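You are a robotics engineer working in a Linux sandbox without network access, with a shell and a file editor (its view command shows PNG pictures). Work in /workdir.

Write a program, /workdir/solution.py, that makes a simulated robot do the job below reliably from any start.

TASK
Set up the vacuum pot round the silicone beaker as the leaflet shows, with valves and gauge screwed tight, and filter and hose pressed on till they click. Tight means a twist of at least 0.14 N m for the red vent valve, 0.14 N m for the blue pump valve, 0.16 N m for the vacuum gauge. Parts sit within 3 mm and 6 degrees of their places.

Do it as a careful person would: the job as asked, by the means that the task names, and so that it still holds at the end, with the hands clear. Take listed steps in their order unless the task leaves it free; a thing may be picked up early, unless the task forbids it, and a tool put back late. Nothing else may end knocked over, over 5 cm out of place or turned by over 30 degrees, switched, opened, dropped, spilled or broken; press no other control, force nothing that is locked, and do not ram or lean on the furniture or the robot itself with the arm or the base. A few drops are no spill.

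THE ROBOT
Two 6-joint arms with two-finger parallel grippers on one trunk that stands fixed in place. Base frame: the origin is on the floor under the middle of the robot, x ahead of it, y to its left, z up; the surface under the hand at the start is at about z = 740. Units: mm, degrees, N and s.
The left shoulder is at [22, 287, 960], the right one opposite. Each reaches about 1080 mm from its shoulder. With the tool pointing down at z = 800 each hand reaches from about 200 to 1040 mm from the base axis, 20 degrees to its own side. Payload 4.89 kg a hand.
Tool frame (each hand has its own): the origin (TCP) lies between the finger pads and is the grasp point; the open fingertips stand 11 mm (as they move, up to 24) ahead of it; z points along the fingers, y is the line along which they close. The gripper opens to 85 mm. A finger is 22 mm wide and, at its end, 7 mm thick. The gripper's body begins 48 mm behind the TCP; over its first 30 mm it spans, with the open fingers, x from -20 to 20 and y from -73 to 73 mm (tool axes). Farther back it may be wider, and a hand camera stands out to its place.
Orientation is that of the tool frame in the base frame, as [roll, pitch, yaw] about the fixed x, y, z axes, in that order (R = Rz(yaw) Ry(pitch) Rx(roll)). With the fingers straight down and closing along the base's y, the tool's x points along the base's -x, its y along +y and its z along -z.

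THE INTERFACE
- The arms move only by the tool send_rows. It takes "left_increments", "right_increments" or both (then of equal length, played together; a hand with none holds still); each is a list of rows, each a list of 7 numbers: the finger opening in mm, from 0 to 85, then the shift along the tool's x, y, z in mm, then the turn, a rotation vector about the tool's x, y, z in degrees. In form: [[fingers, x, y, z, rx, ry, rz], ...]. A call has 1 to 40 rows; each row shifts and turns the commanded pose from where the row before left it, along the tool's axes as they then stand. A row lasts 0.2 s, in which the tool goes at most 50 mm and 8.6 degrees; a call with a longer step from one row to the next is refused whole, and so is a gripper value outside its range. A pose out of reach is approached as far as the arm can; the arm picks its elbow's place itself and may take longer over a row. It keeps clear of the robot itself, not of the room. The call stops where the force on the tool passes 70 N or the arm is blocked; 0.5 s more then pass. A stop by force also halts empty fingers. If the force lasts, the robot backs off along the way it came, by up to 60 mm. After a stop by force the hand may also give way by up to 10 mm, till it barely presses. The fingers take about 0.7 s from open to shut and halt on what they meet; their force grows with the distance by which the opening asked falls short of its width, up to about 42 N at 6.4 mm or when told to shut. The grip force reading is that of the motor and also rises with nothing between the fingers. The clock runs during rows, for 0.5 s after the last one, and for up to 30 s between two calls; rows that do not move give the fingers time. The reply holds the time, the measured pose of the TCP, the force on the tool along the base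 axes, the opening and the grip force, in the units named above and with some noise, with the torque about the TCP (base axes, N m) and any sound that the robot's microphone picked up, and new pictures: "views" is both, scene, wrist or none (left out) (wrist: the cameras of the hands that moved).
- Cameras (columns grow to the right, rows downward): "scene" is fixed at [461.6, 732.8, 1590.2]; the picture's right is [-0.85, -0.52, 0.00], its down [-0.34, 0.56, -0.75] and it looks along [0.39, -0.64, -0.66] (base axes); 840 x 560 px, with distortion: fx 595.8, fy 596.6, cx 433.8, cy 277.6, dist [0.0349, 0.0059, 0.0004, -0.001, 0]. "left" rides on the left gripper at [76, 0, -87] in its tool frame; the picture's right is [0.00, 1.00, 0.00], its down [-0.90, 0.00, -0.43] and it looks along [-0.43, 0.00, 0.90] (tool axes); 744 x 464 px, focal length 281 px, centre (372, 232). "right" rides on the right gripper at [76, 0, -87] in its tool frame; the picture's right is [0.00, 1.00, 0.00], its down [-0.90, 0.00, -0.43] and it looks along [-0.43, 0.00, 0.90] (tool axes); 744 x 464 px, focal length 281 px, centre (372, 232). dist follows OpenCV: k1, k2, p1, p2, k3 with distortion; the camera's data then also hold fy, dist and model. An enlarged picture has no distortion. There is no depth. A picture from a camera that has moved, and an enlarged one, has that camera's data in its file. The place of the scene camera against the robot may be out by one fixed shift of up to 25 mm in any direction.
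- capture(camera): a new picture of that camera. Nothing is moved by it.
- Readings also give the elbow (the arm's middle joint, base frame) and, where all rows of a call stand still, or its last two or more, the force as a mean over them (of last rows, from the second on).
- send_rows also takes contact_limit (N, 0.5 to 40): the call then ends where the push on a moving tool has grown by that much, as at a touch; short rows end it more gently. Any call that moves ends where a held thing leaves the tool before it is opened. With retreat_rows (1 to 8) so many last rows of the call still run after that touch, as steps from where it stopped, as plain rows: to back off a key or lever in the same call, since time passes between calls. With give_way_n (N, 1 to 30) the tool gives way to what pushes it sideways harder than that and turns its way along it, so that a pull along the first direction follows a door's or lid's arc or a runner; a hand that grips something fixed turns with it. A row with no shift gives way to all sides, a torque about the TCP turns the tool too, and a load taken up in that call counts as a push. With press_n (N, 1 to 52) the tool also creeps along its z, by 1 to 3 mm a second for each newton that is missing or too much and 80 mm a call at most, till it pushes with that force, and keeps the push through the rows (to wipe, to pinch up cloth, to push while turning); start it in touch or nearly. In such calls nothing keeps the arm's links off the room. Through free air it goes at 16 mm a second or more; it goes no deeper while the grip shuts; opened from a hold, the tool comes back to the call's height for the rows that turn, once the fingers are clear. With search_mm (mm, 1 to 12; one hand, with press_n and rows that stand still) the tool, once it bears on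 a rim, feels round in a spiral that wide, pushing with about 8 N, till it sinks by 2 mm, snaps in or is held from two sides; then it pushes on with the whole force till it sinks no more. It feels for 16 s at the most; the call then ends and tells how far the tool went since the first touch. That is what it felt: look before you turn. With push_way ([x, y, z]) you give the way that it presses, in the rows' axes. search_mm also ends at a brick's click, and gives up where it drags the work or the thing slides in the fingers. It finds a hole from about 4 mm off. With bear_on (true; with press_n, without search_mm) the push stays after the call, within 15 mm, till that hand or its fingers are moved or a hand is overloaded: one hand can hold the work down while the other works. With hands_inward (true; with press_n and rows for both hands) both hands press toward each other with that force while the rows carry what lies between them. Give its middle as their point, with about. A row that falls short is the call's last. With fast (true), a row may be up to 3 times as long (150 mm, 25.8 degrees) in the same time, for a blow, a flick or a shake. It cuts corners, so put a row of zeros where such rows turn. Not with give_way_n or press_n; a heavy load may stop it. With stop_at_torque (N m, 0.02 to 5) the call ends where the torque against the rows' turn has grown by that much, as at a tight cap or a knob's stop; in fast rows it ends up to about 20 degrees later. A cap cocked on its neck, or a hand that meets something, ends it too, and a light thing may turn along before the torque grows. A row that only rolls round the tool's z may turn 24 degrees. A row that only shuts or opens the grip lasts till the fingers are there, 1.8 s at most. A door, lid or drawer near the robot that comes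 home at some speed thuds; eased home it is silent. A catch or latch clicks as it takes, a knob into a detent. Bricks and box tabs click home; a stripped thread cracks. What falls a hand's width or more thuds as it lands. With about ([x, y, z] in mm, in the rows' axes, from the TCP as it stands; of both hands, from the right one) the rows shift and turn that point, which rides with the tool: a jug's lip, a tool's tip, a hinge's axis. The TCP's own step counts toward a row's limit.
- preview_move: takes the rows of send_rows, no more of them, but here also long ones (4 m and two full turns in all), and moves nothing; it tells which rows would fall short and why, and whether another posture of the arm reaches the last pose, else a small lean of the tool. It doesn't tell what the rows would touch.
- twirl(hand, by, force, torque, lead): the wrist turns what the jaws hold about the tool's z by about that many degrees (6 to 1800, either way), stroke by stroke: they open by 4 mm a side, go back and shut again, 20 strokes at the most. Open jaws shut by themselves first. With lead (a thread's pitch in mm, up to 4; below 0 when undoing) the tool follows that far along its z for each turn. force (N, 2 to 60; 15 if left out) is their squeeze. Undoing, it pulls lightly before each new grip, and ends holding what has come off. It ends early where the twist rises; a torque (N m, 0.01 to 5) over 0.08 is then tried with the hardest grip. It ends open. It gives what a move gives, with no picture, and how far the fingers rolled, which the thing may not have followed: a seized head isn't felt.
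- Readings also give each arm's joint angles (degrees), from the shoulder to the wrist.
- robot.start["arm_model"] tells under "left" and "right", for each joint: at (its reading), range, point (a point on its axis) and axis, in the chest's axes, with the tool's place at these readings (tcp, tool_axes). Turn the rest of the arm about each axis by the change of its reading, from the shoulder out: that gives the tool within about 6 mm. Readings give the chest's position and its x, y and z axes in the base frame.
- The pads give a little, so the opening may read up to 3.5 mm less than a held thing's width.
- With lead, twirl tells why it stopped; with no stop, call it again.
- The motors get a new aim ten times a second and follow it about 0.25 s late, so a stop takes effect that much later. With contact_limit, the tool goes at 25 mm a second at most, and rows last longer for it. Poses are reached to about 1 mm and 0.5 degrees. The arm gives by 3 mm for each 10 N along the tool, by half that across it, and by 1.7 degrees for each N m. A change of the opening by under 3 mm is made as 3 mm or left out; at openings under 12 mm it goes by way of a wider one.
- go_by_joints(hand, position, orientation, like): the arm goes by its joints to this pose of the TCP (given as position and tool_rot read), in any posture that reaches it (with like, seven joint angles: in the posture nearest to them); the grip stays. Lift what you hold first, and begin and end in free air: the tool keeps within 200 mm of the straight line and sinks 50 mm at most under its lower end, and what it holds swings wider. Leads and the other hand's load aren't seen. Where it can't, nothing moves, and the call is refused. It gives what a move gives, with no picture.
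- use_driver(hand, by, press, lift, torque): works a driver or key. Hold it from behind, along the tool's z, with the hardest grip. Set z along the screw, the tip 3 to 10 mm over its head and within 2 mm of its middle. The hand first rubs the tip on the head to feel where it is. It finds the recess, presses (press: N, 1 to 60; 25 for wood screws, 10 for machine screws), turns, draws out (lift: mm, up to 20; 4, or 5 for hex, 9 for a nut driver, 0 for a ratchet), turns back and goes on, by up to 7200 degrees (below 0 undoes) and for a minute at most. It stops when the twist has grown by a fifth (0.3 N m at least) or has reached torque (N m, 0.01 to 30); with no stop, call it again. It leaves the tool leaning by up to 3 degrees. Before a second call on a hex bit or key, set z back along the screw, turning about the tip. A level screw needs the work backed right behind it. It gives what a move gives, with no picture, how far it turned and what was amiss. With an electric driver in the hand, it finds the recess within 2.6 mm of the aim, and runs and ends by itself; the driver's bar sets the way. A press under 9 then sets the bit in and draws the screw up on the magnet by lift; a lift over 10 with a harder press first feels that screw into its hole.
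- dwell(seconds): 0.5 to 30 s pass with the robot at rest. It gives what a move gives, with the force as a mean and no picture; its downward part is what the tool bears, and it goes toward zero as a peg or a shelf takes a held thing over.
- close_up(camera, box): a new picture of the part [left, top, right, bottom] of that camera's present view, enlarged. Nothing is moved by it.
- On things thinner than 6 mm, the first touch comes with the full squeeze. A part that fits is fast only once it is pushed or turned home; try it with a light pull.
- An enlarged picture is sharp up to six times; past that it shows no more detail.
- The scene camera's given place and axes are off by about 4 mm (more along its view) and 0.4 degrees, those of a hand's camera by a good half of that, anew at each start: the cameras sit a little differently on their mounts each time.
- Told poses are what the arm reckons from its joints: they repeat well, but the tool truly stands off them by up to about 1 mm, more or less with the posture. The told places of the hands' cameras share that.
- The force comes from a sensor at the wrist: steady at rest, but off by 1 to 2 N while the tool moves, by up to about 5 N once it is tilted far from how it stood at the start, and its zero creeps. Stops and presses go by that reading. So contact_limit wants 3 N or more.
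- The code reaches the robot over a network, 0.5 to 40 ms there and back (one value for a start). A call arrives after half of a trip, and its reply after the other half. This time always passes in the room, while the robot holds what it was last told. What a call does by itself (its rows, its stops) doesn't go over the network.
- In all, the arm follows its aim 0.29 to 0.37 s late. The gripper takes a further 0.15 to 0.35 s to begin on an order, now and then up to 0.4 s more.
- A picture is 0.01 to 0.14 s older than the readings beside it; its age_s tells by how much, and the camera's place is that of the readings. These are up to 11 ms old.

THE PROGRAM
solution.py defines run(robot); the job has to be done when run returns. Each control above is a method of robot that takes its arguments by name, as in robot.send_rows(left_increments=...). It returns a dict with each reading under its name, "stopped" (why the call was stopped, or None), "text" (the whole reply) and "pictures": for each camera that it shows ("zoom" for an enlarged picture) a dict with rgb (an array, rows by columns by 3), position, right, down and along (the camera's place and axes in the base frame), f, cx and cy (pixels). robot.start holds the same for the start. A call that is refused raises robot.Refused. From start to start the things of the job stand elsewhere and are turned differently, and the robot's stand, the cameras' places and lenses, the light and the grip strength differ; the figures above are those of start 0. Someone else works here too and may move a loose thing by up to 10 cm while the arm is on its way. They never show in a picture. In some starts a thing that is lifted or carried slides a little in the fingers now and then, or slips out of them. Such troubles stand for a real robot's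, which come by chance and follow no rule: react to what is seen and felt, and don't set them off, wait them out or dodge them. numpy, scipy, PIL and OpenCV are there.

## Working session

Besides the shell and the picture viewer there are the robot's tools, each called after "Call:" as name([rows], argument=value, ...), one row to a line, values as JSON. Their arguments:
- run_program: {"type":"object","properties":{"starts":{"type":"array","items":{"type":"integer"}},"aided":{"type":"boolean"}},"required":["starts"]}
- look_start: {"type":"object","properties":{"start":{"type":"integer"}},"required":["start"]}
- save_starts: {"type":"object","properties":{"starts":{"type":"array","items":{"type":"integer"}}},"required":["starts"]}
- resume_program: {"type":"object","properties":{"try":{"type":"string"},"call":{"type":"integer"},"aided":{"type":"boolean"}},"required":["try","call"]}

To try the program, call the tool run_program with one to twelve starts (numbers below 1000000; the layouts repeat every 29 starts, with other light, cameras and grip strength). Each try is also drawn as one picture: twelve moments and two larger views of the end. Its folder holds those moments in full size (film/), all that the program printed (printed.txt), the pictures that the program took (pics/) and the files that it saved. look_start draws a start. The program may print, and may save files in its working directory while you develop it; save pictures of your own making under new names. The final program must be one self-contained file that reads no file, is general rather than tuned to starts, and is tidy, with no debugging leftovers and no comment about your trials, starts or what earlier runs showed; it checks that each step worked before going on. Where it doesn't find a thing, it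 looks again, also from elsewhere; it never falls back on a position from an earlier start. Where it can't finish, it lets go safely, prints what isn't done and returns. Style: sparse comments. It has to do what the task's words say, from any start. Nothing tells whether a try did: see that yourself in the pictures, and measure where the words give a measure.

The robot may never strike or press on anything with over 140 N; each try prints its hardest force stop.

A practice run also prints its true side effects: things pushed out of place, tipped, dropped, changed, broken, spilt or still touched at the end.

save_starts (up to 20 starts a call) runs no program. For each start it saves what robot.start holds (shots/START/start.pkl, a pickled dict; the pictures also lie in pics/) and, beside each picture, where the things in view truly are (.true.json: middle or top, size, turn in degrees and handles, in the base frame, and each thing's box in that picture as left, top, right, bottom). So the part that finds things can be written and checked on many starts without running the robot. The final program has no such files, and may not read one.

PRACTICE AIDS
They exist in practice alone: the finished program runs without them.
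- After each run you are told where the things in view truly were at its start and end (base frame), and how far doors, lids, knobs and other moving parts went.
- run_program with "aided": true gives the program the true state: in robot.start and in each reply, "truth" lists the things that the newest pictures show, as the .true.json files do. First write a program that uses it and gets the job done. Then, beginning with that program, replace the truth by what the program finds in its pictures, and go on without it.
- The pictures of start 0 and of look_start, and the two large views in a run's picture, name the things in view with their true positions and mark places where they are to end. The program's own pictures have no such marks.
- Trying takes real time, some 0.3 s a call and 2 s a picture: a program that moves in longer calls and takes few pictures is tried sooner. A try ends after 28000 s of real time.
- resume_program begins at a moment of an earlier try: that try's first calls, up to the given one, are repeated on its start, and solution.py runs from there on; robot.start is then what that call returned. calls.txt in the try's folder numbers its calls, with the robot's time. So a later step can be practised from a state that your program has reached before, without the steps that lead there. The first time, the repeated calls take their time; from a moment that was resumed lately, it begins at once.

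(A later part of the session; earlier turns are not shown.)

```bash
cd /workdir; cat src/d_vision.py src/e_search.py
```

```text
# ---------------------------------------------------------------- pictures

CAMERA_PLACE = np.array([76.0, 0, -87])
PAD_HALF, PAD_CORNER, PAD_THICK, PAD_LENGTH = 10.45, 3.5, 7.25, 37.5


def ramp(value, low, high):
    return np.clip((value - low) / (high - low), 0, 1)


def chroma(rgb):
    log = np.log(rgb + 4)
    return log[..., [0, 2]] - log[..., [1]]


def wood_chroma(rgb):
    """The commonest of the picture's warmer colours."""
    colours = chroma(rgb[::8, ::8]).reshape(-1, 2)
    alike = np.linalg.norm((colours[:, None] - colours) / [0.04, 0.07], axis=2) < 1
    counts = alike.sum(1) * (colours[:, 1] < np.quantile(colours[:, 1], 0.6))
    return np.median(colours[alike[counts.argmax()]], 0)


def painted(paint, rgb, tint):
    """From 0 to 1, how well colours match a paint; tint is the table's chroma in this camera."""
    u, v = np.moveaxis(chroma(rgb) - tint, -1, 0)
    if paint == "red":
        return ramp(u + 0.25 * v, 0.25, 0.5)
    if paint == "redder":
        return u / 0.08
    if paint == "blue":
        return ramp(v - u, 0.6, 1.0)
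    if paint == "deep blue":
        return ramp(v - u, 1.2, 1.6)
    if paint == "brass":
        return ramp(-v, 0.25, 0.6) * ramp(u, -0.25, -0.1)
    if paint == "bronze":
        return ramp(u - v, 0.12, 0.3) * ramp(-u, -0.5, -0.35)
    if paint == "brown":
        return ramp(u, 0.06, 0.1)
    if paint == "pale":
        return ramp(v - u, 0.35, 0.6)
    return ramp(-np.hypot(u / 0.11, v / 0.2), -1.2, -0.8)


def frustum_blocks(solid, eye, points):
    """Which lines of sight from eye to points pass through the solid (all in its part's frame)."""
    span = length(solid.b - solid.a)
    axis, start, way = (solid.b - solid.a) / span, eye - solid.a, points - eye
    s0, ds = start @ axis, way @ axis + 1e-9
    ends = np.sort([(0.2 - s0) / ds, (span - 0.2 - s0) / ds], 0).clip(0, 1)
    off, drift = start - s0 * axis, way - np.outer(ds, axis)
    nearest = (-(drift @ off) / ((drift ** 2).sum(1) + 1e-9)).clip(*ends)
    t = np.array([ends[0], ends[1], nearest])
    radius = np.linalg.norm(off + t[..., None] * drift, axis=-1)
    outer = solid.ra + (solid.rb - solid.ra) * (s0 + t * ds) / span
    bore = solid.bore + outer - solid.rb if solid.bore else -1
    return (ends[1] > ends[0]) & (radius < outer - 0.4).any(0) & (radius > bore + 0.4).any(0)


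class View:
    """A hand camera's picture, with the hand as it stood."""

    def __init__(self, picture, tool, opening, mount_error, tint):
        self.rgb = np.asarray(picture["rgb"], np.float32)
        self.tool, self.opening, self.tint, self.blurred = tool, opening, tint, {}
        correction = tool @ mount_error @ np.linalg.inv(tool)
        self.eye = apply(correction, np.asarray(picture["position"], float))
        self.axes = np.array([picture["right"], picture["down"], picture["along"]]) @ correction[:3, :3].T
        self.focal, self.centre = picture["f"], np.array([picture["cx"], picture["cy"]]) - 0.5
        self.size = np.array(self.rgb.shape[1::-1])

    def depth(self, points):
        return np.maximum((points - self.eye) @ self.axes[2], 1.0)

    def project(self, points):
        return self.centre + self.focal * ((points - self.eye) @ self.axes[:2].T) / self.depth(points)[..., None]

    def colours(self, pixels, blur=0.5):
        level = round(np.log(blur) / np.log(1.4))
        if level not in self.blurred:
            self.blurred[level] = cv2.GaussianBlur(self.rgb, (0, 0), 1.4 ** level)
        u, v = np.moveaxis(np.float32(pixels).clip(-10, 1e4), -1, 0)
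        return cv2.remap(self.blurred[level], u, v, cv2.INTER_LINEAR, borderMode=cv2.BORDER_REPLICATE)

    def hand_mask(self):
        mask = np.zeros(self.rgb.shape[:2], np.uint8)
        for box, side in product(corners(hand_boxes(self.opening)[:5] + [[-1] * 3, [1] * 3]), (1, -1)):
            pixels = self.project(apply(self.tool, box * [1, side, 1])).clip(-2e4, 2e4)
            cv2.fillConvexPoly(mask, cv2.convexHull(np.int32(pixels)), 1)
        return mask

    def sees(self, points, things=(), hand=True):
        """Which points lie in the picture, hidden neither by the hand nor by the (solids, pose) things."""
        pixels = self.project(points)
        seen = (pixels > 2).all(1) & (pixels < self.size - 3).all(1)
        if hand:
            to_tool = np.linalg.inv(self.tool)
            eye = apply(to_tool, self.eye)
            way = apply(to_tool, points) - eye + 1e-9
            for (low, high), side in product(hand_boxes(self.opening)[:5], (1, -1)):
                t = np.sort([(corner * [1, side, 1] - eye) / way for corner in (low - 0.7, high + 0.7)], 0)
                seen &= t[0].max(1).clip(0) > t[1].min(1).clip(None, 1)
        for solids, T in things:
            inverse = np.linalg.inv(T)
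            eye, local = apply(inverse, self.eye), apply(inverse, points)
            for solid in solids:
                if solid.opaque:
                    seen &= ~frustum_blocks(solid, eye, local)
        return seen


def hull_edge(view, points, spacing):
    """Points along the outline of a convex body, and their outward normals in the picture."""
    pixels = view.project(points)
    order = cv2.convexHull(np.float32(pixels), returnPoints=False)[:, 0]
    order = np.r_[order, order[0]]
    sides = np.diff(pixels[order], axis=0)
    run = np.r_[0, np.cumsum(np.linalg.norm(sides, axis=1))]
    count = int(np.clip(run[-1] * view.depth(points).mean() / view.focal / spacing, 12, 160))
    at = (np.arange(count) + 0.5) * run[-1] / count
    k = np.searchsorted(run, at) - 1
    t = ((at - run[k]) / (run[k + 1] - run[k]))[:, None]
    return points[order[k]] * (1 - t) + points[order[k + 1]] * t, unit(sides[k])[:, ::-1] * [1, -1]


def outline(view, solids, T, others=(), hand=True):
    """The visible edges of a part: points, outward normals and the paint within."""
    edges = []
    for solid in solids:
        spacing = 1.0 + solid.rb / 40
        edges.append((*hull_edge(view, apply(T, solid.hull_points()), spacing), solid.paint))
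        if solid.bore and solid.rim:
            for radius in (solid.bore, solid.rb):
                edges.append((*hull_edge(view, apply(T, solid.circle(solid.b, radius, 128)), spacing), ""))
    points, normals = (np.vstack([edge[k] for edge in edges]) for k in (0, 1))
    paints = np.concatenate([[edge[2]] * len(edge[0]) for edge in edges])
    seen = view.sees(points, [(solids, T), *others], hand)
    return points[seen], normals[seen], paints[seen]


def edge_strengths(view, points, normals, paints, step):
    """How much each point looks like its edge, at 41 offsets of step mm along its normal."""
    scale = step * view.focal / view.depth(points)
    offsets = np.arange(-22, 23)[:, None] * (scale[:, None] * normals)[:, None]
    strip = view.colours(view.project(points)[:, None] + offsets, max(0.5, 0.5 * np.median(scale)))
    inner, outer = (strip[:, :-4] + strip[:, 1:-3]) / 2, (strip[:, 3:-1] + strip[:, 4:]) / 2
    contrast = np.linalg.norm(inner - outer, axis=2) / (np.linalg.norm(inner + outer, axis=2) / 2 + 30)
    strength = contrast / (contrast + 0.15)
    for paint in set(paints) - {""}:
        rows = paints == paint
        change = painted(paint, strip[rows, :-4], view.tint) - painted(paint, strip[rows, 4:], view.tint)
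        strength[rows] *= 0.2 + 1.3 * change.clip(0, 1)
    return strength


@dataclass
class Fit:
    pose: np.ndarray
    score: float = 0.0


def best(fits):
    return max(fits, key=lambda fit: fit.score, default=Fit(np.eye(4)))


def fit_edges(views, edges_of, T, pivot, spread, frame=np.eye(3)):
    """Moves a part onto the pictures' edges; spread: its freedom along and about the frame's axes."""
    spread = np.asarray(spread, float)
    total, rng = np.zeros(6), np.random.default_rng(0)
    pixel = min(float(view.depth(pivot)) / view.focal for view in views)

    def moved():
        return shifted(about(pivot, frame @ (total * spread)[3:]) @ T, frame @ (total * spread)[:3])

    for stage in range(5):
        centre, slopes, edges = pivot + frame @ (total * spread)[:3], [], []
        for view in views:
            points, normals, paints = edges_of(view, moved())
            if len(points):
                moves = [0 * points + axis for axis in frame.T] + [np.radians(np.cross(axis, points - centre)) for axis in frame.T]
                across = [((view.project(points + 0.1 * move) - view.project(points)) * normals).sum(1) for move in moves]
                slopes.append(10 * np.transpose(across) * spread * view.depth(points)[:, None] / view.focal)
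                edges.append((view, points, normals, paints))
        if sum(map(len, slopes)) < 25:
            return Fit(T)
        slope, finest = np.vstack(slopes), max(0.1, 0.4 * pixel)
        widest = max(finest, 0.11 * abs(slope).max())
        step = (widest, np.sqrt(widest * finest), finest, finest, max(0.3, 0.6 * pixel))[stage]
        strength = np.vstack([edge_strengths(*edge, step) for edge in edges])
        if stage == 4:
            return Fit(moved(), float(strength[:, 19:22].max(1).mean()) * min(1, len(strength) / 80))
        total += search_shift(strength, slope / step, total, rng) if stage < 2 else refine_shift(strength, slope / step, total, step)


def search_shift(strength, slope, total, rng):
    rows, change = np.arange(len(slope)), np.zeros(6)
    width = np.minimum(1.0, (10 if total.any() else 20) / (abs(slope).max(0) + 1e-9))
    for _ in range(6):
        trials = change + width * rng.standard_normal((400, 6))
        at = (trials @ slope.T + 20).clip(0, 39.999)
        low = at.astype(int)
        quality = (strength[rows, low] * (1 + low - at) + strength[rows, low + 1] * (at - low)).mean(1)
        elite = trials[np.argsort(0.01 * ((trials + total) ** 2).sum(1) - quality)[:12]]
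        change, width = elite[0], 0.5 * width + 0.25 * elite.std(0)
    return change


def refine_shift(strength, slope, total, step):
    rows, change = np.arange(len(slope)), np.zeros(6)
    for window in (4.0, 3.0, 2.0, 2.0):
        pull = np.exp(-0.5 * ((np.arange(41) - 20 - (slope @ change)[:, None]) / window) ** 2)
        peak = (strength * pull)[:, 1:-1].argmax(1) + 1
        for _ in range(2):
            peak = (peak + strength[rows[:, None], peak[:, None] + [-1, 0, 1]].argmax(1) - 1).clip(1, 39)
        before, top, after = (strength[rows, peak + k] for k in (-1, 0, 1))
        found = peak - 20 + ((after - before) / (4 * top - 2 * before - 2 * after).clip(1e-6)).clip(-1, 1)
        weight = (top * step / 0.6) ** 2 / (1 + ((found - slope @ change) / window) ** 2) ** 2
        change = np.linalg.solve((slope.T * weight) @ slope + np.eye(6), (slope.T * weight) @ found - total)
    return change


def fit_solids(views, solids, T, spread, frame=np.eye(3), others=(), pivot=None):
    pivot = apply(T, np.mean([solid.b for solid in solids], 0)) if pivot is None else pivot
    return fit_edges(views, lambda view, at: outline(view, solids, at, others), T, pivot, spread, frame)


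def pad_edges(view, T):
    """The outline of both finger pads."""
    gap, tip = view.opening / 2, fingertip(view.opening)
    arc = PAD_CORNER * heading(np.linspace(0, 90, 8))[:, :2] + [PAD_HALF - PAD_CORNER, tip - PAD_CORNER]
    profile = np.vstack([arc, [[PAD_HALF, tip - PAD_LENGTH]]])
    edges = []
    for side in (1, -1):
        pad = np.array([[mirror * x, side * y, z] for x, z in profile for mirror in (1, -1) for y in (gap, gap + PAD_THICK)])
        points, normals = hull_edge(view, apply(T, pad), 0.5)
        x, _, z = apply(np.linalg.inv(T), points).T
        free = (z > tip - PAD_LENGTH + 0.1) | (x < 0.1 - PAD_HALF)
        edges.append((points[free], normals[free]))
    points, normals = (np.vstack([edge[k] for edge in edges]) for k in (0, 1))
    return points, normals, np.full(len(points), "")


class Camera:
    def __init__(self, arm):
        self.arm, self.mount_error, self.tint, self.calibrated = arm, np.eye(4), None, False
        self.first = arm.robot.start["pictures"][arm.name], arm.pose

    def look(self, points=None):
        """A new picture, enlarged on these points."""
        first = View(*self.first, 0, self.mount_error, None)
        corner, size = np.zeros(2), first.size
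        if points is not None:
            pixels = first.project(apply(first.tool @ np.linalg.inv(self.arm.pose), points)).clip(0, size)
            size = size * np.clip(((np.ptp(pixels, axis=0) + 16) / size).max(), 1 / 6, 1)
            corner = ((pixels.min(0) + pixels.max(0) - size) / 2).clip(0, first.size - size)
        reply = self.arm.robot.close_up(camera=self.arm.name, box=[int(v) for v in (*corner, *(corner + size))])
        return View(reply["pictures"]["zoom"], self.arm.pose, self.arm.width, self.mount_error, self.tint)

    def calibrate(self):
        """Takes the table's tint and the camera's place on the hand; the open hand has to look down on the table."""
        self.tint = wood_chroma(self.look().rgb[20:300, 210:530])
        pads = corners(hand_boxes(self.arm.width)[0] + [[-3] * 3, [3] * 3])
        view = self.look(apply(self.arm.pose, np.vstack([pads, pads * [1, -1, 1]])))
        fit = best(fit_edges([view], pad_edges, shifted(view.tool, start), view.eye + start, [5, 5, 5, 0.3, 0.3, 0.3])
                   for start in 2.5 * np.array(list(product((-1, 1), repeat=3))))
        if fit.score > 0.45:
            self.mount_error, self.calibrated = np.linalg.inv(fit.pose) @ view.tool, True


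# ---------------------------------------------------------------- finding things

CELL = 2.0
GRID = np.stack(np.meshgrid(np.arange(430, 1170, CELL), np.arange(-400, 620, CELL), 0.0, indexing="ij"), -1)[:, :, 0]
CLEAR, SURE, LIKELY = 0.55, 0.45, 0.33
MARKS = {"gasket": "red", "red valve": "red", "blue valve": "blue", "filter": "red", "coupler": "blue"}


def disc(radius):
    return cv2.getStructuringElement(cv2.MORPH_ELLIPSE, (2 * round(radius / CELL) + 1,) * 2)


def distances_from(point):
    return np.linalg.norm(GRID[..., :2] - point[:2], axis=2)


def points_of(cells, height):
    return GRID[::2, ::2][cells[::2, ::2]] + height * Z


def mean_within(values, radius):
    return cv2.filter2D(np.float32(values), -1, np.float32(disc(radius) / disc(radius).sum()))


def from_above(view, height, mask=None):
    """The picture laid on the level plane at that height, and where the mask leaves it free."""
    pixels = np.float32(view.project(GRID + height * Z)).clip(-10, 1e4)
    free = cv2.remap(1 - (view.hand_mask() if mask is None else mask), pixels[..., 0], pixels[..., 1], cv2.INTER_NEAREST)
    scale = CELL * view.focal / max(view.eye[2] - height, 50)
    return view.colours(pixels, max(0.5, 0.4 * scale)), cv2.erode(free, disc(4)) > 0


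def top_view(view, height, things):
    """Where the level at that height shows, past hand and things, and where it is bare wood."""
    mask = view.hand_mask()
    for solids, T in things:
        for solid in solids:
            cv2.fillConvexPoly(mask, cv2.convexHull(np.int32(view.project(apply(T, solid.hull_points())).clip(-2e4, 2e4))), 1)
    rgb, seen = from_above(view, height, mask)
    wood, light = seen & (painted("wood", rgb, view.tint) > 0.5), rgb.sum(2)
    wood &= mean_within(np.where(wood, painted("brown", rgb, view.tint), seen), 6) < 0.5
    return seen, wood & (light > 0.2 * np.median(light[wood]) if wood.any() else False)


def edge_field(rgb, seen):
    """Edges as complex numbers of size up to 1, at twice the angle of their normal from the first axis."""
    log = np.log(rgb + 15)
    doubled = ((cv2.Sobel(log, -1, 0, 1) + 1j * cv2.Sobel(log, -1, 1, 0)) ** 2).sum(2)
    return doubled * seen / (abs(doubled) + 0.25)


def ring_map(view, radius, height):
    """How well a level circle round each cell follows the picture's edges."""
    rgb, seen = from_above(view, height)
    doubled = edge_field(rgb, seen)
    steps = np.arange(-round(radius / CELL) - 4, round(radius / CELL) + 5)
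    offset = steps[:, None] + 1j * steps
    band = np.exp(-0.5 * (abs(offset) - radius / CELL) ** 2)
    band /= band.sum()
    kernel = band * np.exp(2j * np.angle(offset))

    def spread(values, weights):
        return cv2.filter2D(np.float32(values), -1, np.float32(weights), borderType=cv2.BORDER_CONSTANT)

    return (spread(doubled.real, kernel.real) + spread(doubled.imag, kernel.imag)) / spread(seen, band).clip(0.7)


def paint_map(view, paint, height):
    rgb, seen = from_above(view, height)
    return painted(paint, rgb, view.tint) * seen


def peaks(values, height, least, count, apart=20):
    values, found = values.copy(), []
    while len(found) < count and values.max() > least:
        point = GRID[np.unravel_index(values.argmax(), values.shape)]
        values[distances_from(point) < apart] = 0
        found.append(point + height * Z)
    return found


def patches(view, paint, radius, height, allowed):
    paint = paint_map(view, paint, height)
    return peaks((mean_within(paint, 0.85 * radius) - mean_within(paint, 2.2 * radius)) * allowed, height, 0.35, 14)


def guesses_of(view, name, level, allowed):
    """Groups of poses, one for each place where the part may rest on that level."""
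    if name in LYING:
        yield from lying_guesses(view, name, level, allowed)
    yield from standing_guesses(view, name, level, allowed)


def lying_guesses(view, name, level, allowed):
    body = next(solid for solid in SHAPES[name] if solid.paint == MARKS[name])
    for point in patches(view, body.paint, body.rb, level + radius_of(name), allowed):
        yield [laid(name, turn(towards * Z) @ turn(90 * Y) @ turn(roll * Z), point - radius_of(name) * Z, (body.a + body.b)[2] / 2)
               for towards in range(0, 360, 15) for roll in ((90, -90) if name == "coupler" else (0,))]


def standing_guesses(view, name, level, allowed):
    widest = max(SHAPES[name], key=lambda solid: solid.rb)
    values = ring_map(view, (widest.rb + (widest.bore or widest.rb)) / 2, level + widest.b[2]) * allowed
    if name in MARKS:
        values *= cv2.dilate(mean_within(paint_map(view, MARKS[name], level + widest.b[2]), 4), disc(min(widest.rb + 16, 100)))
    if name == "beaker":
        values *= ramp(mean_within(paint_map(view, "pale", level + widest.b[2]), 22), 0.15, 0.5)
    yaws = {"pot": range(0, 180, 4), "lid": range(0, 360, 4), "coupler": range(0, 360, 20)}.get(name, [0])
    for point in peaks(values, level + widest.b[2], 0.25 if name in LYING else 0.4, 4):
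        yield [upright(point - widest.b[2] * Z, yaw) for yaw in yaws]


def new_edges(view, things):
    """The picture's edge field as two channels, without the hand's edges and those of the things."""
    mask = view.hand_mask()
    for solids, T in things:
        for u, v in view.project(outline(view, solids, T)[0]):
            cv2.circle(mask, (round(u), round(v)), 1, 1, -1)
    field = edge_field(cv2.GaussianBlur(view.rgb, (0, 0), 0.6), 1 - mask)
    return cv2.GaussianBlur(np.float32(np.dstack([field.real, field.imag])), (0, 0), 1.2)


def shares(view, points):
    """Weights by which edges that crowd together in the picture count once."""
    places = view.project(points) * view.depth(points)[:, None] / view.focal
    return 1 / np.exp(-((places[:, None] - places) ** 2).sum(2) / 18).sum(1)


def edge_match(view, field, solids, T, shifts):
    """How well the outline follows the edge field, for each shift from T."""
    points, normals, _ = outline(view, solids, T, hand=False)
    if not len(points):
        return np.zeros(len(shifts))
    run = np.cumsum(shares(view, points))
    chosen = np.searchsorted(run, run[-1] * np.arange(0.5, 48) / 48)
    x, y, z = np.float32(view.axes @ shifts.T)[..., None] + np.float32(view.axes @ (points[chosen] - view.eye).T)[:, None]
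    u, v = (float(view.focal) * each / z + float(centre) for each, centre in zip((x, y), view.centre))
    return np.tensordot(cv2.remap(field, u, v, cv2.INTER_LINEAR), np.float32(heading(2 * azimuth(normals[chosen, ::-1]))[:, :2]))


def tumbled_guesses(views, name, spots, things):
    """Poses at any tilt with the lowest point as high as one of the spots; those that follow the edges best come first."""
    fields, found = [new_edges(view, things) for view in views], []
    solids, centre = [solid for solid in SHAPES[name] if not solid.a[:2].any()], spots.mean(0)
    step, most = (7, 78) if radius_of(name) > 80 else (12, 100 if name == "beaker" else 181)
    for tilt in range(0, most, step):
        for towards in np.linspace(0, 360, 1 + int(360 * np.sin(np.radians(tilt)) / step), endpoint=False):
            T = laid(name, turn(tilt * heading(towards + 90)), centre, height_of(name) / 2)
            match = sum(edge_match(view, field, solids, T, spots - centre) for view, field in zip(views, fields))
            for _ in range(4):
                spot = spots[match.argmax()]
                found.append(Fit(shifted(T, spot - centre), match.max()))
                match[np.linalg.norm(spots - spot, axis=1) < 30] = -np.inf
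    return [fit.pose for fit in sorted(found, key=lambda fit: -fit.score)]


def fit_resting(views, name, T, others=(), shift=4.0, rise=0.5):
    """Fits a part with the freedom that its way of resting leaves it."""
    if tumbled(name, T):
        return fit_freely(views, name, T, others, shift)
    if stands(T):
        spread, frame = [shift, shift, rise, 0, 0, {"pot": 3, "lid": 3, "coupler": 10}.get(name, 0)], np.eye(3)
    else:
        spread, frame = [shift, shift, rise, 12 * (name == "coupler"), 1, 8], turn(azimuth(T[:3, 2]) * Z)
    return fit_solids(views, SHAPES[name], T, spread, frame, others, middle_of(name, T))


def fit_freely(views, name, T, others, shift=4.0):
    swing = np.degrees(shift / radius_of(name))
    spread = [shift, shift, shift, swing, swing, swing * (name == "lid")]
    return fit_solids(views, SHAPES[name], T, spread, T[:3, :3], others, middle_of(name, T))


def fit_tumbled(views, name, T, others):
    """Fits for a part at any tilt and standing; standing is favoured if it does about as well."""
    if name == "lid":
        T = max(T @ upright(0 * Z, np.arange(0, 360, 4)), key=lambda at: sum(rough_score(view, name, at) for view in views))
    fit = fit_freely(views, name, fit_freely(views, name, T, others).pose, others, shift=2)
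    top = apply(fit.pose, height_of(name) * Z)
    level = fit_resting(views, name, upright(top - height_of(name) * Z, azimuth(fit.pose[:3, 0])), others, rise=2)
    return [Fit(at, even_score(views, name, at, others) + 0.01 * stands(at)) for at in (fit.pose, level.pose)]


def even_score(views, name, T, others):
    total, weight = 0.0, 0.0
    for view in views:
        points, normals, paints = outline(view, SHAPES[name], T, others)
        if len(points):
            strengths = edge_strengths(view, points, normals, paints, max(0.3, 0.6 * view.depth(T[:3, 3]) / view.focal))
            total, weight = total + shares(view, points) @ strengths[:, 19:22].max(1), weight + shares(view, points).sum()
    return total / max(weight, 30)


def rough_score(view, name, T):
    points, normals, paints = outline(view, SHAPES[name], T)
    return edge_strengths(view, points, normals, paints, 1.2)[:, 19:22].max(1).mean() if len(points) > 30 else 0


def best_guess(view, name, guesses, others=()):
    def fitted(T):
        fit = fit_resting([view], name, T, others)
        shown = view.sees(spheres_of(name, fit.pose)[:, :3], others if name in LYING else ()).mean()
        return Fit(fit.pose, fit.score * min(1, shown / (0.7 if radius_of(name) > 80 else 1)))

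    return best(map(fitted, sorted(guesses, key=lambda T: rough_score(view, name, T))[-3:]))


def clearest_barb(view, poses, expected):
    """The one of the coupler's poses at which its barb shows best; the hose doesn't pass for it."""
    def evidence(T):
        points, normals, paints = outline(view, [BARB], T, [(COUPLER_BODY, T)])
        if not len(points):
            return 0.0
        inside = view.project(points) - 1.5 * normals * view.focal / view.depth(points)[:, None]
        hose = painted("deep blue", view.colours(inside[None])[0], view.tint)
        return (edge_strengths(view, points, normals, paints, 0.4)[:, 18:23].max(1) * (1 - hose) - 0.4).sum()

    return max(poses, key=lambda T: evidence(T) + 1.5 * T[:3, 0] @ expected[:3, 0])


def barb_is_bare(view, T):
    """Whether the hose is missing from the barb's end, as it is when it runs through the coupler's body."""
    points = apply(T, BARB.b + np.array(list(product((2, 4, 6), (-3, 0, 3), (-3, 0, 3)))))
    seen = view.sees(points, [(COUPLER_BODY, T)])
    return seen.mean() > 0.5 and painted("blue", view.colours(view.project(points)[None])[0], view.tint)[seen].mean() < 0.15


def table_height(camera, view):
    """From the size in which the gasket shows; None if it doesn't."""
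    found = [(ring_map(view, 96, height) + ring_map(view, 80, height), height) for height in range(780, 1000, 12)]
    values, height = max(found, key=lambda each: each[0].max())
    for point in peaks(values, height - 9, 0.5, 1):
        fit = fit_resting([camera.look(points_round("gasket", upright(point), 15))], "gasket", upright(point), rise=15)
        if fit.score > LIKELY:
            return fit.pose[2, 3]
    return None


def large_and_small(busy):
    """Splits a map of what isn't bare table into its large and its small things."""
    busy = cv2.morphologyEx(np.uint8(busy), cv2.MORPH_OPEN, disc(2))
    large, medium = (cv2.morphologyEx(cv2.morphologyEx(busy, cv2.MORPH_CLOSE, disc(gaps)), cv2.MORPH_OPEN, disc(size))
                     for gaps, size in ((6, 36), (14, 26)))
    large |= medium & cv2.dilate(large, disc(80))
    return large, busy > cv2.dilate(large, disc(8))


def walls_round(large, table, behind):
    """Spheres along the outlines of the large things that lie behind a given x."""
    tall = [NO_SPHERES]
    for setback, heights in ((24, (20, 60, 110)), (60, (160, 205, 250))):
        inner = cv2.erode(large, disc(setback))
        for contour in cv2.findContours(inner, cv2.RETR_LIST, cv2.CHAIN_APPROX_NONE)[0]:
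            points = GRID[contour[::12, 0, 1], contour[::12, 0, 0]]
            tall += [[[x, y, table + height, 26]] for x, y, _ in points if x > behind for height in heights]
    return np.vstack(tall)
```

```bash
cd /workdir; cat src/f_scene.py; sed -n 1,200p src/g_plan.py
```

```text
# ---------------------------------------------------------------- what is known of the table

class Scene:
    def __init__(self):
        self.table = None
        self.poses, self.scores = {}, {}
        self.built, self.first_places, self.last_places = [], {}, {}
        self.stack_lost, self.tangled, self.doubt = False, False, None
        self.busy, self.blue, self.large = np.zeros((3, *GRID.shape[:2]), bool)
        self.tall, self.low, self.hose = NO_SPHERES, None, None

    def things(self, without=(), least=0.0):
        return [(SHAPES[name], T) for name, T in self.poses.items() if name not in without and self.scores[name] >= least]

    def spheres(self, without=()):
        found = [self.tall] + [spheres_of(name, T) for name, T in self.poses.items() if name not in without]
        if "coupler" in self.built and "coupler" not in without:
            found.append(placed(HOSE_END, self.poses["coupler"]))
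        return np.vstack(found)

    def loose(self):
        return [name for name in self.poses if name not in (*self.built, "pot")]

    def sure_of(self, name):
        return self.scores.get(name, 0) >= SURE

    def seat(self, name):
        support, place = SEATS[name]
        return apply(self.poses[support], place)

    def levels(self, name):
        """The heights at which the part may rest: the table's and, once it has been moved, the lid's and its seat's."""
        yield self.table
        if name in self.last_places and name in SEATS and SEATS[name][0] in ("pot", *self.built):
            if "lid" in self.built:
                yield self.poses["lid"][2, 3] + SHAPES["lid"][0].b[2]
            yield self.seat(name)[2]

    def note(self, name, fit):
        """Takes a part's new pose; what is built on it goes along."""
        for rider in self.built:
            if SEATS[rider][0] == name:
                self.note(rider, Fit(fit.pose @ np.linalg.inv(self.poses[name]) @ self.poses[rider], self.scores[rider]))
        self.poses[name], self.scores[name] = fit.pose, fit.score

    def forget(self, name):
        self.last_places[name] = self.poses.pop(name)[:2, 3]
        del self.scores[name]

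    def search(self, camera, view, name, level, others):
        """The best fit among the places in the view where the part may rest, each looked at closely."""
        allowed, filled = np.ones(GRID.shape[:2], bool), []
        if level == self.table:
            for solids, T in others:
                filled.append(([replace(solid, bore=solid.bore * (solid.bore > 75 > solid.b[2]), opaque=True) for solid in solids], T))
                if min(radius_of(name), max(solid.rb for solid in solids)) > 80:
                    allowed &= distances_from(T[:3, 3]) > 100
        elif level in self.levels(name):
            allowed &= distances_from(self.poses["pot"][:3, 3]) < radius_of("pot")
        if level == self.table and radius_of(name) < 50:
            seen, wood = top_view(view, level, [])
            allowed &= (mean_within(wood, 50) > 0.3 * mean_within(seen, 50)) & (self.large == 0)
        found = best([])
        for guesses in guesses_of(view, name, level, allowed):
            centre = np.mean([middle_of(name, T) for T in guesses], 0)
            if radius_of(name) > 80 or view.sees(np.array([[*centre[:2], level + 9]]), filled, hand=False)[0]:
                around = np.vstack([points_round(name, T, 8) for T in guesses])
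                fit = best_guess(camera.look(around), name, guesses, others)
                if level == self.table or radius_of(name) > 80 or self.has_room(name, fit.pose):
                    found = best([found, fit])
                if found.score >= CLEAR:
                    break
        return found

    def has_room(self, name, T):
        spheres = self.spheres([name])
        return (np.linalg.norm(spheres[:, :3] - middle_of(name, T), axis=1) - spheres[:, 3]).min() > 1.5

    def find(self, camera, view, names):
        """Searches the view for those of the parts that haven't shown clearly yet."""
        for name in names:
            if self.scores.get(name, 0) < CLEAR:
                fit = best([])
                for level in self.levels(name):
                    if fit.score < CLEAR:
                        fit = best([fit, self.search(camera, view, name, level, self.things([name], 0.4))])
                if fit.score > max(LIKELY, self.scores.get(name, 0)):
                    self.note(name, fit)

    def resting_places(self, views, name, place, reach):
        """Fits for a part that has fallen near the place and may lean on something, the best first."""
        others, (_, *upper) = self.things([name]), self.levels(name)
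        heights = np.arange(self.table + 8 if radius_of(name) > 80 else min(upper), max(upper) + 9, 8) if upper else []
        spots = np.vstack([points_of((distances_from(place) < reach) & (self.large == 0), self.table),
                           *(points_of(distances_from(self.poses["pot"][:3, 3]) < 110, height) for height in heights)])
        guesses = tumbled_guesses(views, name, spots[::1 + len(spots) // 32000], others)
        standing = KDTree(np.vstack([spheres_of(each, self.poses[each])[:, :3] for each in ("pot", *self.built)]))
        possible = (T for T in guesses if (standing.query(spheres_of(name, T)[:, :3])[0] < 5).mean() < 0.03)
        return self.fit_fallen(views, name, islice(possible, 16))

    def fit_fallen(self, views, name, guesses):
        fits = [fit for T in guesses for fit in fit_tumbled(views, name, T, self.things([name]))]
        above = [fit for fit in fits if fit.pose[2, 3] - foot_height(name, fit.pose[:3, :3]) > self.table - 6]
        return sorted(above, key=lambda fit: -fit.score)

    def note_clutter(self, views, reach=np.inf):
        """Maps what lies on the table besides the parts, each place from the nearest view."""
        nearest = np.full(GRID.shape[:2], reach)
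        for view in views:
            seen, wood = top_view(view, self.table, self.things())
            distance = np.where(seen, distances_from(view.eye), np.inf)
            self.busy = np.where(distance < nearest, ~wood, self.busy)
            self.blue = np.where(distance < nearest, paint_map(view, "blue", self.table) > 0.5, self.blue)
            nearest = np.minimum(distance, nearest)
        for name, T in self.poses.items():
            self.busy &= distances_from(middle_of(name, T)) > radius_of(name)
        self.large, low = large_and_small(self.busy)
        self.tall = walls_round(self.large, self.table, self.poses["pot"][0, 3])
        wide = cv2.morphologyEx(np.uint8(low), cv2.MORPH_OPEN, disc(10)) > 0
        self.low = np.vstack([points_of(low, self.table + 8), points_of(wide, self.table + 19)])
        self.hose = points_of(low & self.blue, self.table + 8)

    def note_hose_by_coupler(self, view):
        """Maps more finely where the hose passes the coupler."""
        T = self.poses["coupler"]
        self.tangled = barb_is_bare(view, T)
        points = GRID[distances_from(middle_of("coupler", T)) < 30] + (self.table + 8) * Z
        wider = [replace(solid, a=solid.a - 2 * Z, ra=solid.ra + 2, rb=solid.rb + 2) for solid in COUPLER_BODY]
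        hose = painted("deep blue", view.colours(view.project(points)[None])[0], view.tint) > 0.5
        beyond = np.linalg.norm((self.low - middle_of("coupler", T))[:, :2], axis=1) > 30
        self.low = np.vstack([self.low[beyond], points[hose & view.sees(points, [(wider, T)])]])

    def hose_root(self):
        """About where the hose leaves the pump."""
        points = np.vstack([self.hose, self.poses["pot"][:3, 3] + 250 * X])
        return points[points[:, 0] > points[:, 0].max() - 20].mean(0)

    def winding(self, T):
        """How far the barb of a coupler at T is turned from the way to the pump; the hose tells the sense of a half turn."""
        direct, offsets = azimuth(self.hose_root() - T[:3, 3]), self.hose - T[:3, 3]
        angle, near = wrap(azimuth(T[:3, 0]) - direct), offsets[np.linalg.norm(offsets, axis=1) < 130]
        if abs(angle) > 140 and angle * (near @ heading(direct + 90)).sum() < 0:
            return angle - np.copysign(360, angle)
        return angle

    def measure_table(self, views):
        """Sets the table's height by how the large parts show from several places."""
        fits = [fit_resting(views, name, self.poses[name], self.things([name]), rise=4)
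                for name in ("pot", "gasket", "lid", "beaker") if name in self.poses]
        self.raise_table(np.median([fit.pose[2, 3] for fit in fits]) - self.table)

    def raise_table(self, rise):
        self.table += rise
        for name, T in self.poses.items():
            if not self.built or name not in ("pot", *self.built):
                self.poses[name] = shifted(T, rise * Z)


# ---------------------------------------------------------------- planning

STANDOFF, SHORT_STANDOFF, LONG_STANDOFF, LIFT = 50.0, 30.0, 110.0, 30.0
SWING = 8
HOSE_REACH, HOSE_TAUT = 460.0, 600.0


@dataclass
class Hold:
    """Where along a part's axis the pads go, how low their tips reach, and the part's width there."""
    at: float
    floor: float
    width: float
    opening: float
    squeeze: float = 0.0

    def from_above(self, lean):
        return pinch(leaning(0, lean), self.at * Z, self.floor, self.width)


VALVE_STANDING, VALVE_LYING = Hold(27, 17, 26.8, 42), Hold(26, 2.5, 26.8, 42)
STANDING_HOLDS = {
    "beaker": Hold(70, 52, 55, 72, 50), "gasket": Hold(11, 4, 18, 36), "lid": Hold(27, 18.5, 31.4, 50),
    "red valve": VALVE_STANDING, "blue valve": VALVE_STANDING, "gauge": Hold(29, 21, 46.6, 62),
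    "filter": Hold(12, 4, 18.7, 34), "coupler": Hold(20, 8, 18.7, 34)}
LYING_HOLDS = {
    "beaker": Hold(64, 12, 54, 72, 49), "red valve": VALVE_LYING, "blue valve": VALVE_LYING, "gauge": Hold(29, 5, 46.6, 62),
    "filter": Hold(13, 2.5, 18.7, 32), "coupler": Hold(10.3, 2.5, 18.7, 32)}
# How far along its axis a lying part may be taken from the best place, where room is short.
SLIDES = {"beaker": (12, -20, -40), "red valve": (-9, 9), "blue valve": (-9, 9), "filter": (8, 15), "coupler": (-4, -7)}


@dataclass
class Grasp:
    tool: np.ndarray
    hold: Hold
    cost: float


@dataclass
class Plan:
    cost: float
    arm: Arm = None
    grasp: Grasp = None
    goal: np.ndarray = None
    final: bool = True
    second: "Plan" = None  # for the other hand, which takes the part over at the goal


def pinch(R, point, floor, width):
    """The tool's pose with the pads' middle through point and their lowest corner at the height floor."""
    depth = (point[2] - floor - 11 * abs(R[2, 0])) / -R[2, 2]
    return pose(R, point + (depth - fingertip(width)) * R[:, 2])


def grasps_of(name, T):
    return grasps_along(name, T) if stands(T) or name not in TILTS else grasps_across(name, T)


def grasps_along(name, T):
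    """Grasps that come from the part's top."""
    hold, directions = STANDING_HOLDS[name], range(0, 360, 180 if name == "coupler" else 15)
    for towards, lean, offset in product(directions, (0, 15, 30), (88, -88) if name == "gasket" else (0,)):
        point = hold.at * Z + offset * heading(towards + 90)
        tool = T @ pinch(leaning(towards, lean), point, hold.floor, hold.width)
        yield Grasp(tool, hold, lean / 25)
        if name == "beaker":  # for one that stands against the pot's wall
            yield Grasp(shifted(tool, 6 * (Z + T[:3, :3] @ heading(towards))), replace(hold, opening=hold.width + 9), lean / 25 + 2)


def grasps_across(name, T):
    """Grasps from above for a part that lies or leans."""
    across, size, spheres = LYING_HOLDS[name], height_of(name), spheres_of(name, T)
    foot, axis, ground = T[:3, 3], T[:3, 2], T[2, 3] - foot_height(name, T[:3, :3])
    lengthways, rolls = Hold(size / 2, across.floor, size, size + 16), (0, -10, 10, -20, 20, -30, 30)[:3 if name in LYING else 7]
    for side, lean, high in product((0, 180, 90, -90), (0, 15, 30, 45), (True, False)):
        hold, towards = lengthways if side % 180 else across, azimuth(axis) + side
        if (lean or high) and (hold is across or name in LYING):
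            point = foot + hold.at * axis - 18 * (1 / np.cos(np.radians(lean)) - 1) * heading(towards) * (name in LYING)
            tool = pinch(leaning(towards, lean, high), point, max(ground + hold.floor, point[2] - 16), hold.width)
            cost = (hold is lengthways) + (45 - lean) / 90
            yield Grasp(tool, hold, cost)
            if "valve" in name:  # with the fingertips above the hose
                yield Grasp(shifted(tool, 6.5 * Z), hold, cost + 1.5)
            for slide, roll in product((0, *SLIDES.get(name, ())) if hold is across else (0,), rolls):
                slid = about(foot, roll * axis) @ shifted(tool, slide * axis + abs(roll) / 4 * (name in LYING) * Z)
                taper = 0.08 * slide * (name == "beaker")
                if (box_distance(apply(np.linalg.inv(slid), spheres[:, :3]), *hand_boxes(hold.width)[3]) - spheres[:, 3]).min() > 4:
                    narrow = Hold(hold.at + slide, hold.floor, hold.width + taper, hold.width + 7, hold.squeeze + taper)
                    yield Grasp(slid, narrow, cost + 1.5 + abs(slide) / 6 + abs(roll) / 20)


def second_grasps(giver, opening, highest=24):
    """Grasps on the top of a coupler that the giver holds by its foot, all in the coupler's frame."""
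    hold = STANDING_HOLDS["coupler"]
    for towards, lean in product((0, 180), (0, 12, -12, 24, -24)):
        for floor in np.arange(17, highest - abs(lean) / 8, 1.5):
            tool = pinch(leaning(towards, lean), 29 * Z, floor, hold.width)
            if all(hands_gap((giver, hold.width), (backed(tool, back), hold.opening)) > 0.5
                   and hands_gap((backed(giver, back), opening), (tool, hold.width)) > 0.5 for back in (0, 15, 40)):
                yield Grasp(tool, hold, (floor - 17) / 3 + abs(lean) / 16 + towards / 200)
                break


class Planner:
    def __init__(self, scene, arms):
        self.scene, self.arms = scene, arms
        self.failed, self.tried = [], []

    def other(self, arm):
        return self.arms[1 - self.arms.index(arm)]

    def room(self, arm, without=()):
        other = self.other(arm)
        return Room(self.scene.table, np.vstack([self.scene.spheres(without), other.spheres(other.parking)]))

    def effort(self, arm, tools, room, opening, lift, standoff=STANDOFF):
        """The cost of working at each of these poses; inf where the arm can't."""
        needed = tools, backed(tools, standoff / 2), backed(tools, standoff), shifted(tools, lift * Z)
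        cost = sum(map(arm.strain, needed)) / 4
        for T in needed:
            left = np.isfinite(cost)
            if left.any():
                gap = arm.clearance(T[left], room, opening, tips_to_table=20)
                cost[left] += np.where(gap > 1.0, 2 / gap.clip(1.0, 25), np.inf)
        return cost

    def clutter_cost(self, grasp):
        """How much hose or other low things lie under the fingers or between them."""
        local = apply(np.linalg.inv(grasp.tool), self.scene.low)
        local = local[np.linalg.norm(local, axis=1) < 150]
        gaps = np.minimum(hand_distance(local, grasp.hold.opening), hand_distance(local, grasp.hold.width))
        return min(15.0, 0.7 * ramp(-gaps, -4, 2).sum())

    def picks(self, name, T):
        """Ways to take the part from this pose, the best first."""
        grasps, found = list(grasps_of(name, T)), []
        for arm in self.arms:
            room = self.room(arm, [name])
            for opening in {grasp.hold.opening for grasp in grasps}:
                group = [grasp for grasp in grasps if grasp.hold.opening == opening]
                tools = np.array([grasp.tool for grasp in group])
                for grasp, tool, cost in zip(group, tools, self.effort(arm, tools, room, opening, 0 if tumbled(name, T) else 70)):
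                    if np.isfinite(cost) and arm.clearance(tool[None], room, grasp.hold.width, tips_to_table=20)[0] > 0:
                        tried = sum(length((tool - other)[:3] * [40, 40, 40, 1]) < 25 for other in self.failed)
                        found.append(Plan(cost + grasp.cost + 3 * tried + self.clutter_cost(grasp), arm, grasp))
        return sorted(found, key=lambda plan: plan.cost)

    def ranked(self, arm, name, start, T, opening, goals, costs, bound=np.inf):
        """Costs and goals within reach, the best first, for a part that is at T when the tool is at start."""
        tools = goals @ np.linalg.inv(T) @ start
        costs = costs + np.linalg.norm(turn_vector(tools[:, :3, :3] @ start[:3, :3].T), axis=1) / 360
        camera_height = tools[:, 2, :3] @ CAMERA_PLACE
        left = np.flatnonzero((costs < bound) & (tools[:, 2, 2] < 0.1) & (camera_height > -5))
        if not len(left):
            return []
        costs = costs[left] + self.effort(arm, tools[left], self.room(arm, [name]), opening, hover_of(name))
        return [(cost, goals[i]) for cost, i in sorted(zip(costs, left)) if cost < bound]

    def goal_for(self, arm, name, start, T, *choices):
        for cost, goal in self.ranked(arm, name, start, T, *choices):
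            if name != "coupler" or self.leads_hose(arm, start, T, shifted(goal, hover_of(name) * Z)):
                return cost, goal
        return np.inf, None

    def leads_hose(self, arm, start, T, goal):
        """Whether the coupler can go from T to the goal without a loop in the hose."""
        swing, in_hand = wrap(azimuth(goal[:3, 0]) - azimuth(T[:3, 0])), np.linalg.inv(start) @ T
        start, end, room = shifted(start, LIFT * Z), goal @ np.linalg.inv(in_hand), self.room(arm, ["coupler"])
        rolls = arm.solve(between(start, end, 15, 5))[0][:, 5]
        if abs(swing) > 170 or abs(self.scene.winding(T) + swing) > 125 or abs(np.diff(rolls)).max(initial=0) > 90:
            return False
        return arm.route(start, end, self.hose_detours(arm, start, end)[:12], room, 20, spheres_of("coupler", in_hand), False) is not None

    def hose_detours(self, arm, start, goal):
        """Stops for the coupler that don't pull on the hose and that draw it out from under the pot's handle."""
        scene, rising = self.scene, goal[2, 3] >= start[2, 3]
        turns = between(*((start, goal) if rising else (goal, start)), 15, 5)[:, :3, :3]
        low, high = sorted((start[:3, 3], goal[:3, 3]), key=lambda point: point[2])
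        root, pot = scene.hose_root(), scene.poses["pot"][:3, 3]
        bottom, top = np.maximum([low[2], high[2]], scene.table + 60)
        places = np.vstack([low] + [low + distance * heading(np.arange(0, 360, 30)) for distance in (60, 120, 180, 240)])
        places[:, 2] = top
        ways = np.linalg.norm(places[:, None] - [low, high, root], axis=2)
        costs = (ways[:, 0] + ways[:, 1]) / 150 + (ways[:, 2] - max(length(low - root), length(high - root), HOSE_REACH)).clip(0) / 10
        beside = scene.hose[np.linalg.norm((scene.hose - pot)[:, :2], axis=1) < 130] - pot
        if len(beside) and bottom < scene.table + 100:
            costs += 2 * ramp((pot - places) @ heading(azimuth(beside.mean(0))), -190, -100)
        found = []
        for first, last, height in [*product((0, 0.5), (0.5, 1), [bottom]), (0, 0, top), (0.5, 0.5, top), (1, 1, top)]:
            shares = np.int32(np.linspace(first, last, 5) * (len(turns) - 1))
            climbs = pose(turns[shares], places[:, None] - np.linspace(top - height, 0, 5)[:, None] * Z)
            strains = arm.strain(climbs.reshape(-1, 4, 4)).reshape(-1, 5).mean(1)
            found += zip(costs + strains + 0.3 * (height == top), climbs[:, [0, -1] if rising else [-1, 0]])
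        direct = [[]] if length((high - low)[:2]) < 60 or bottom > scene.table + 100 else []
        return direct + [list(stops) for cost, stops in sorted(found, key=lambda way: way[0]) if np.isfinite(cost)]

    def move(self, name, T, picks, goals, costs, bound=np.inf):
```

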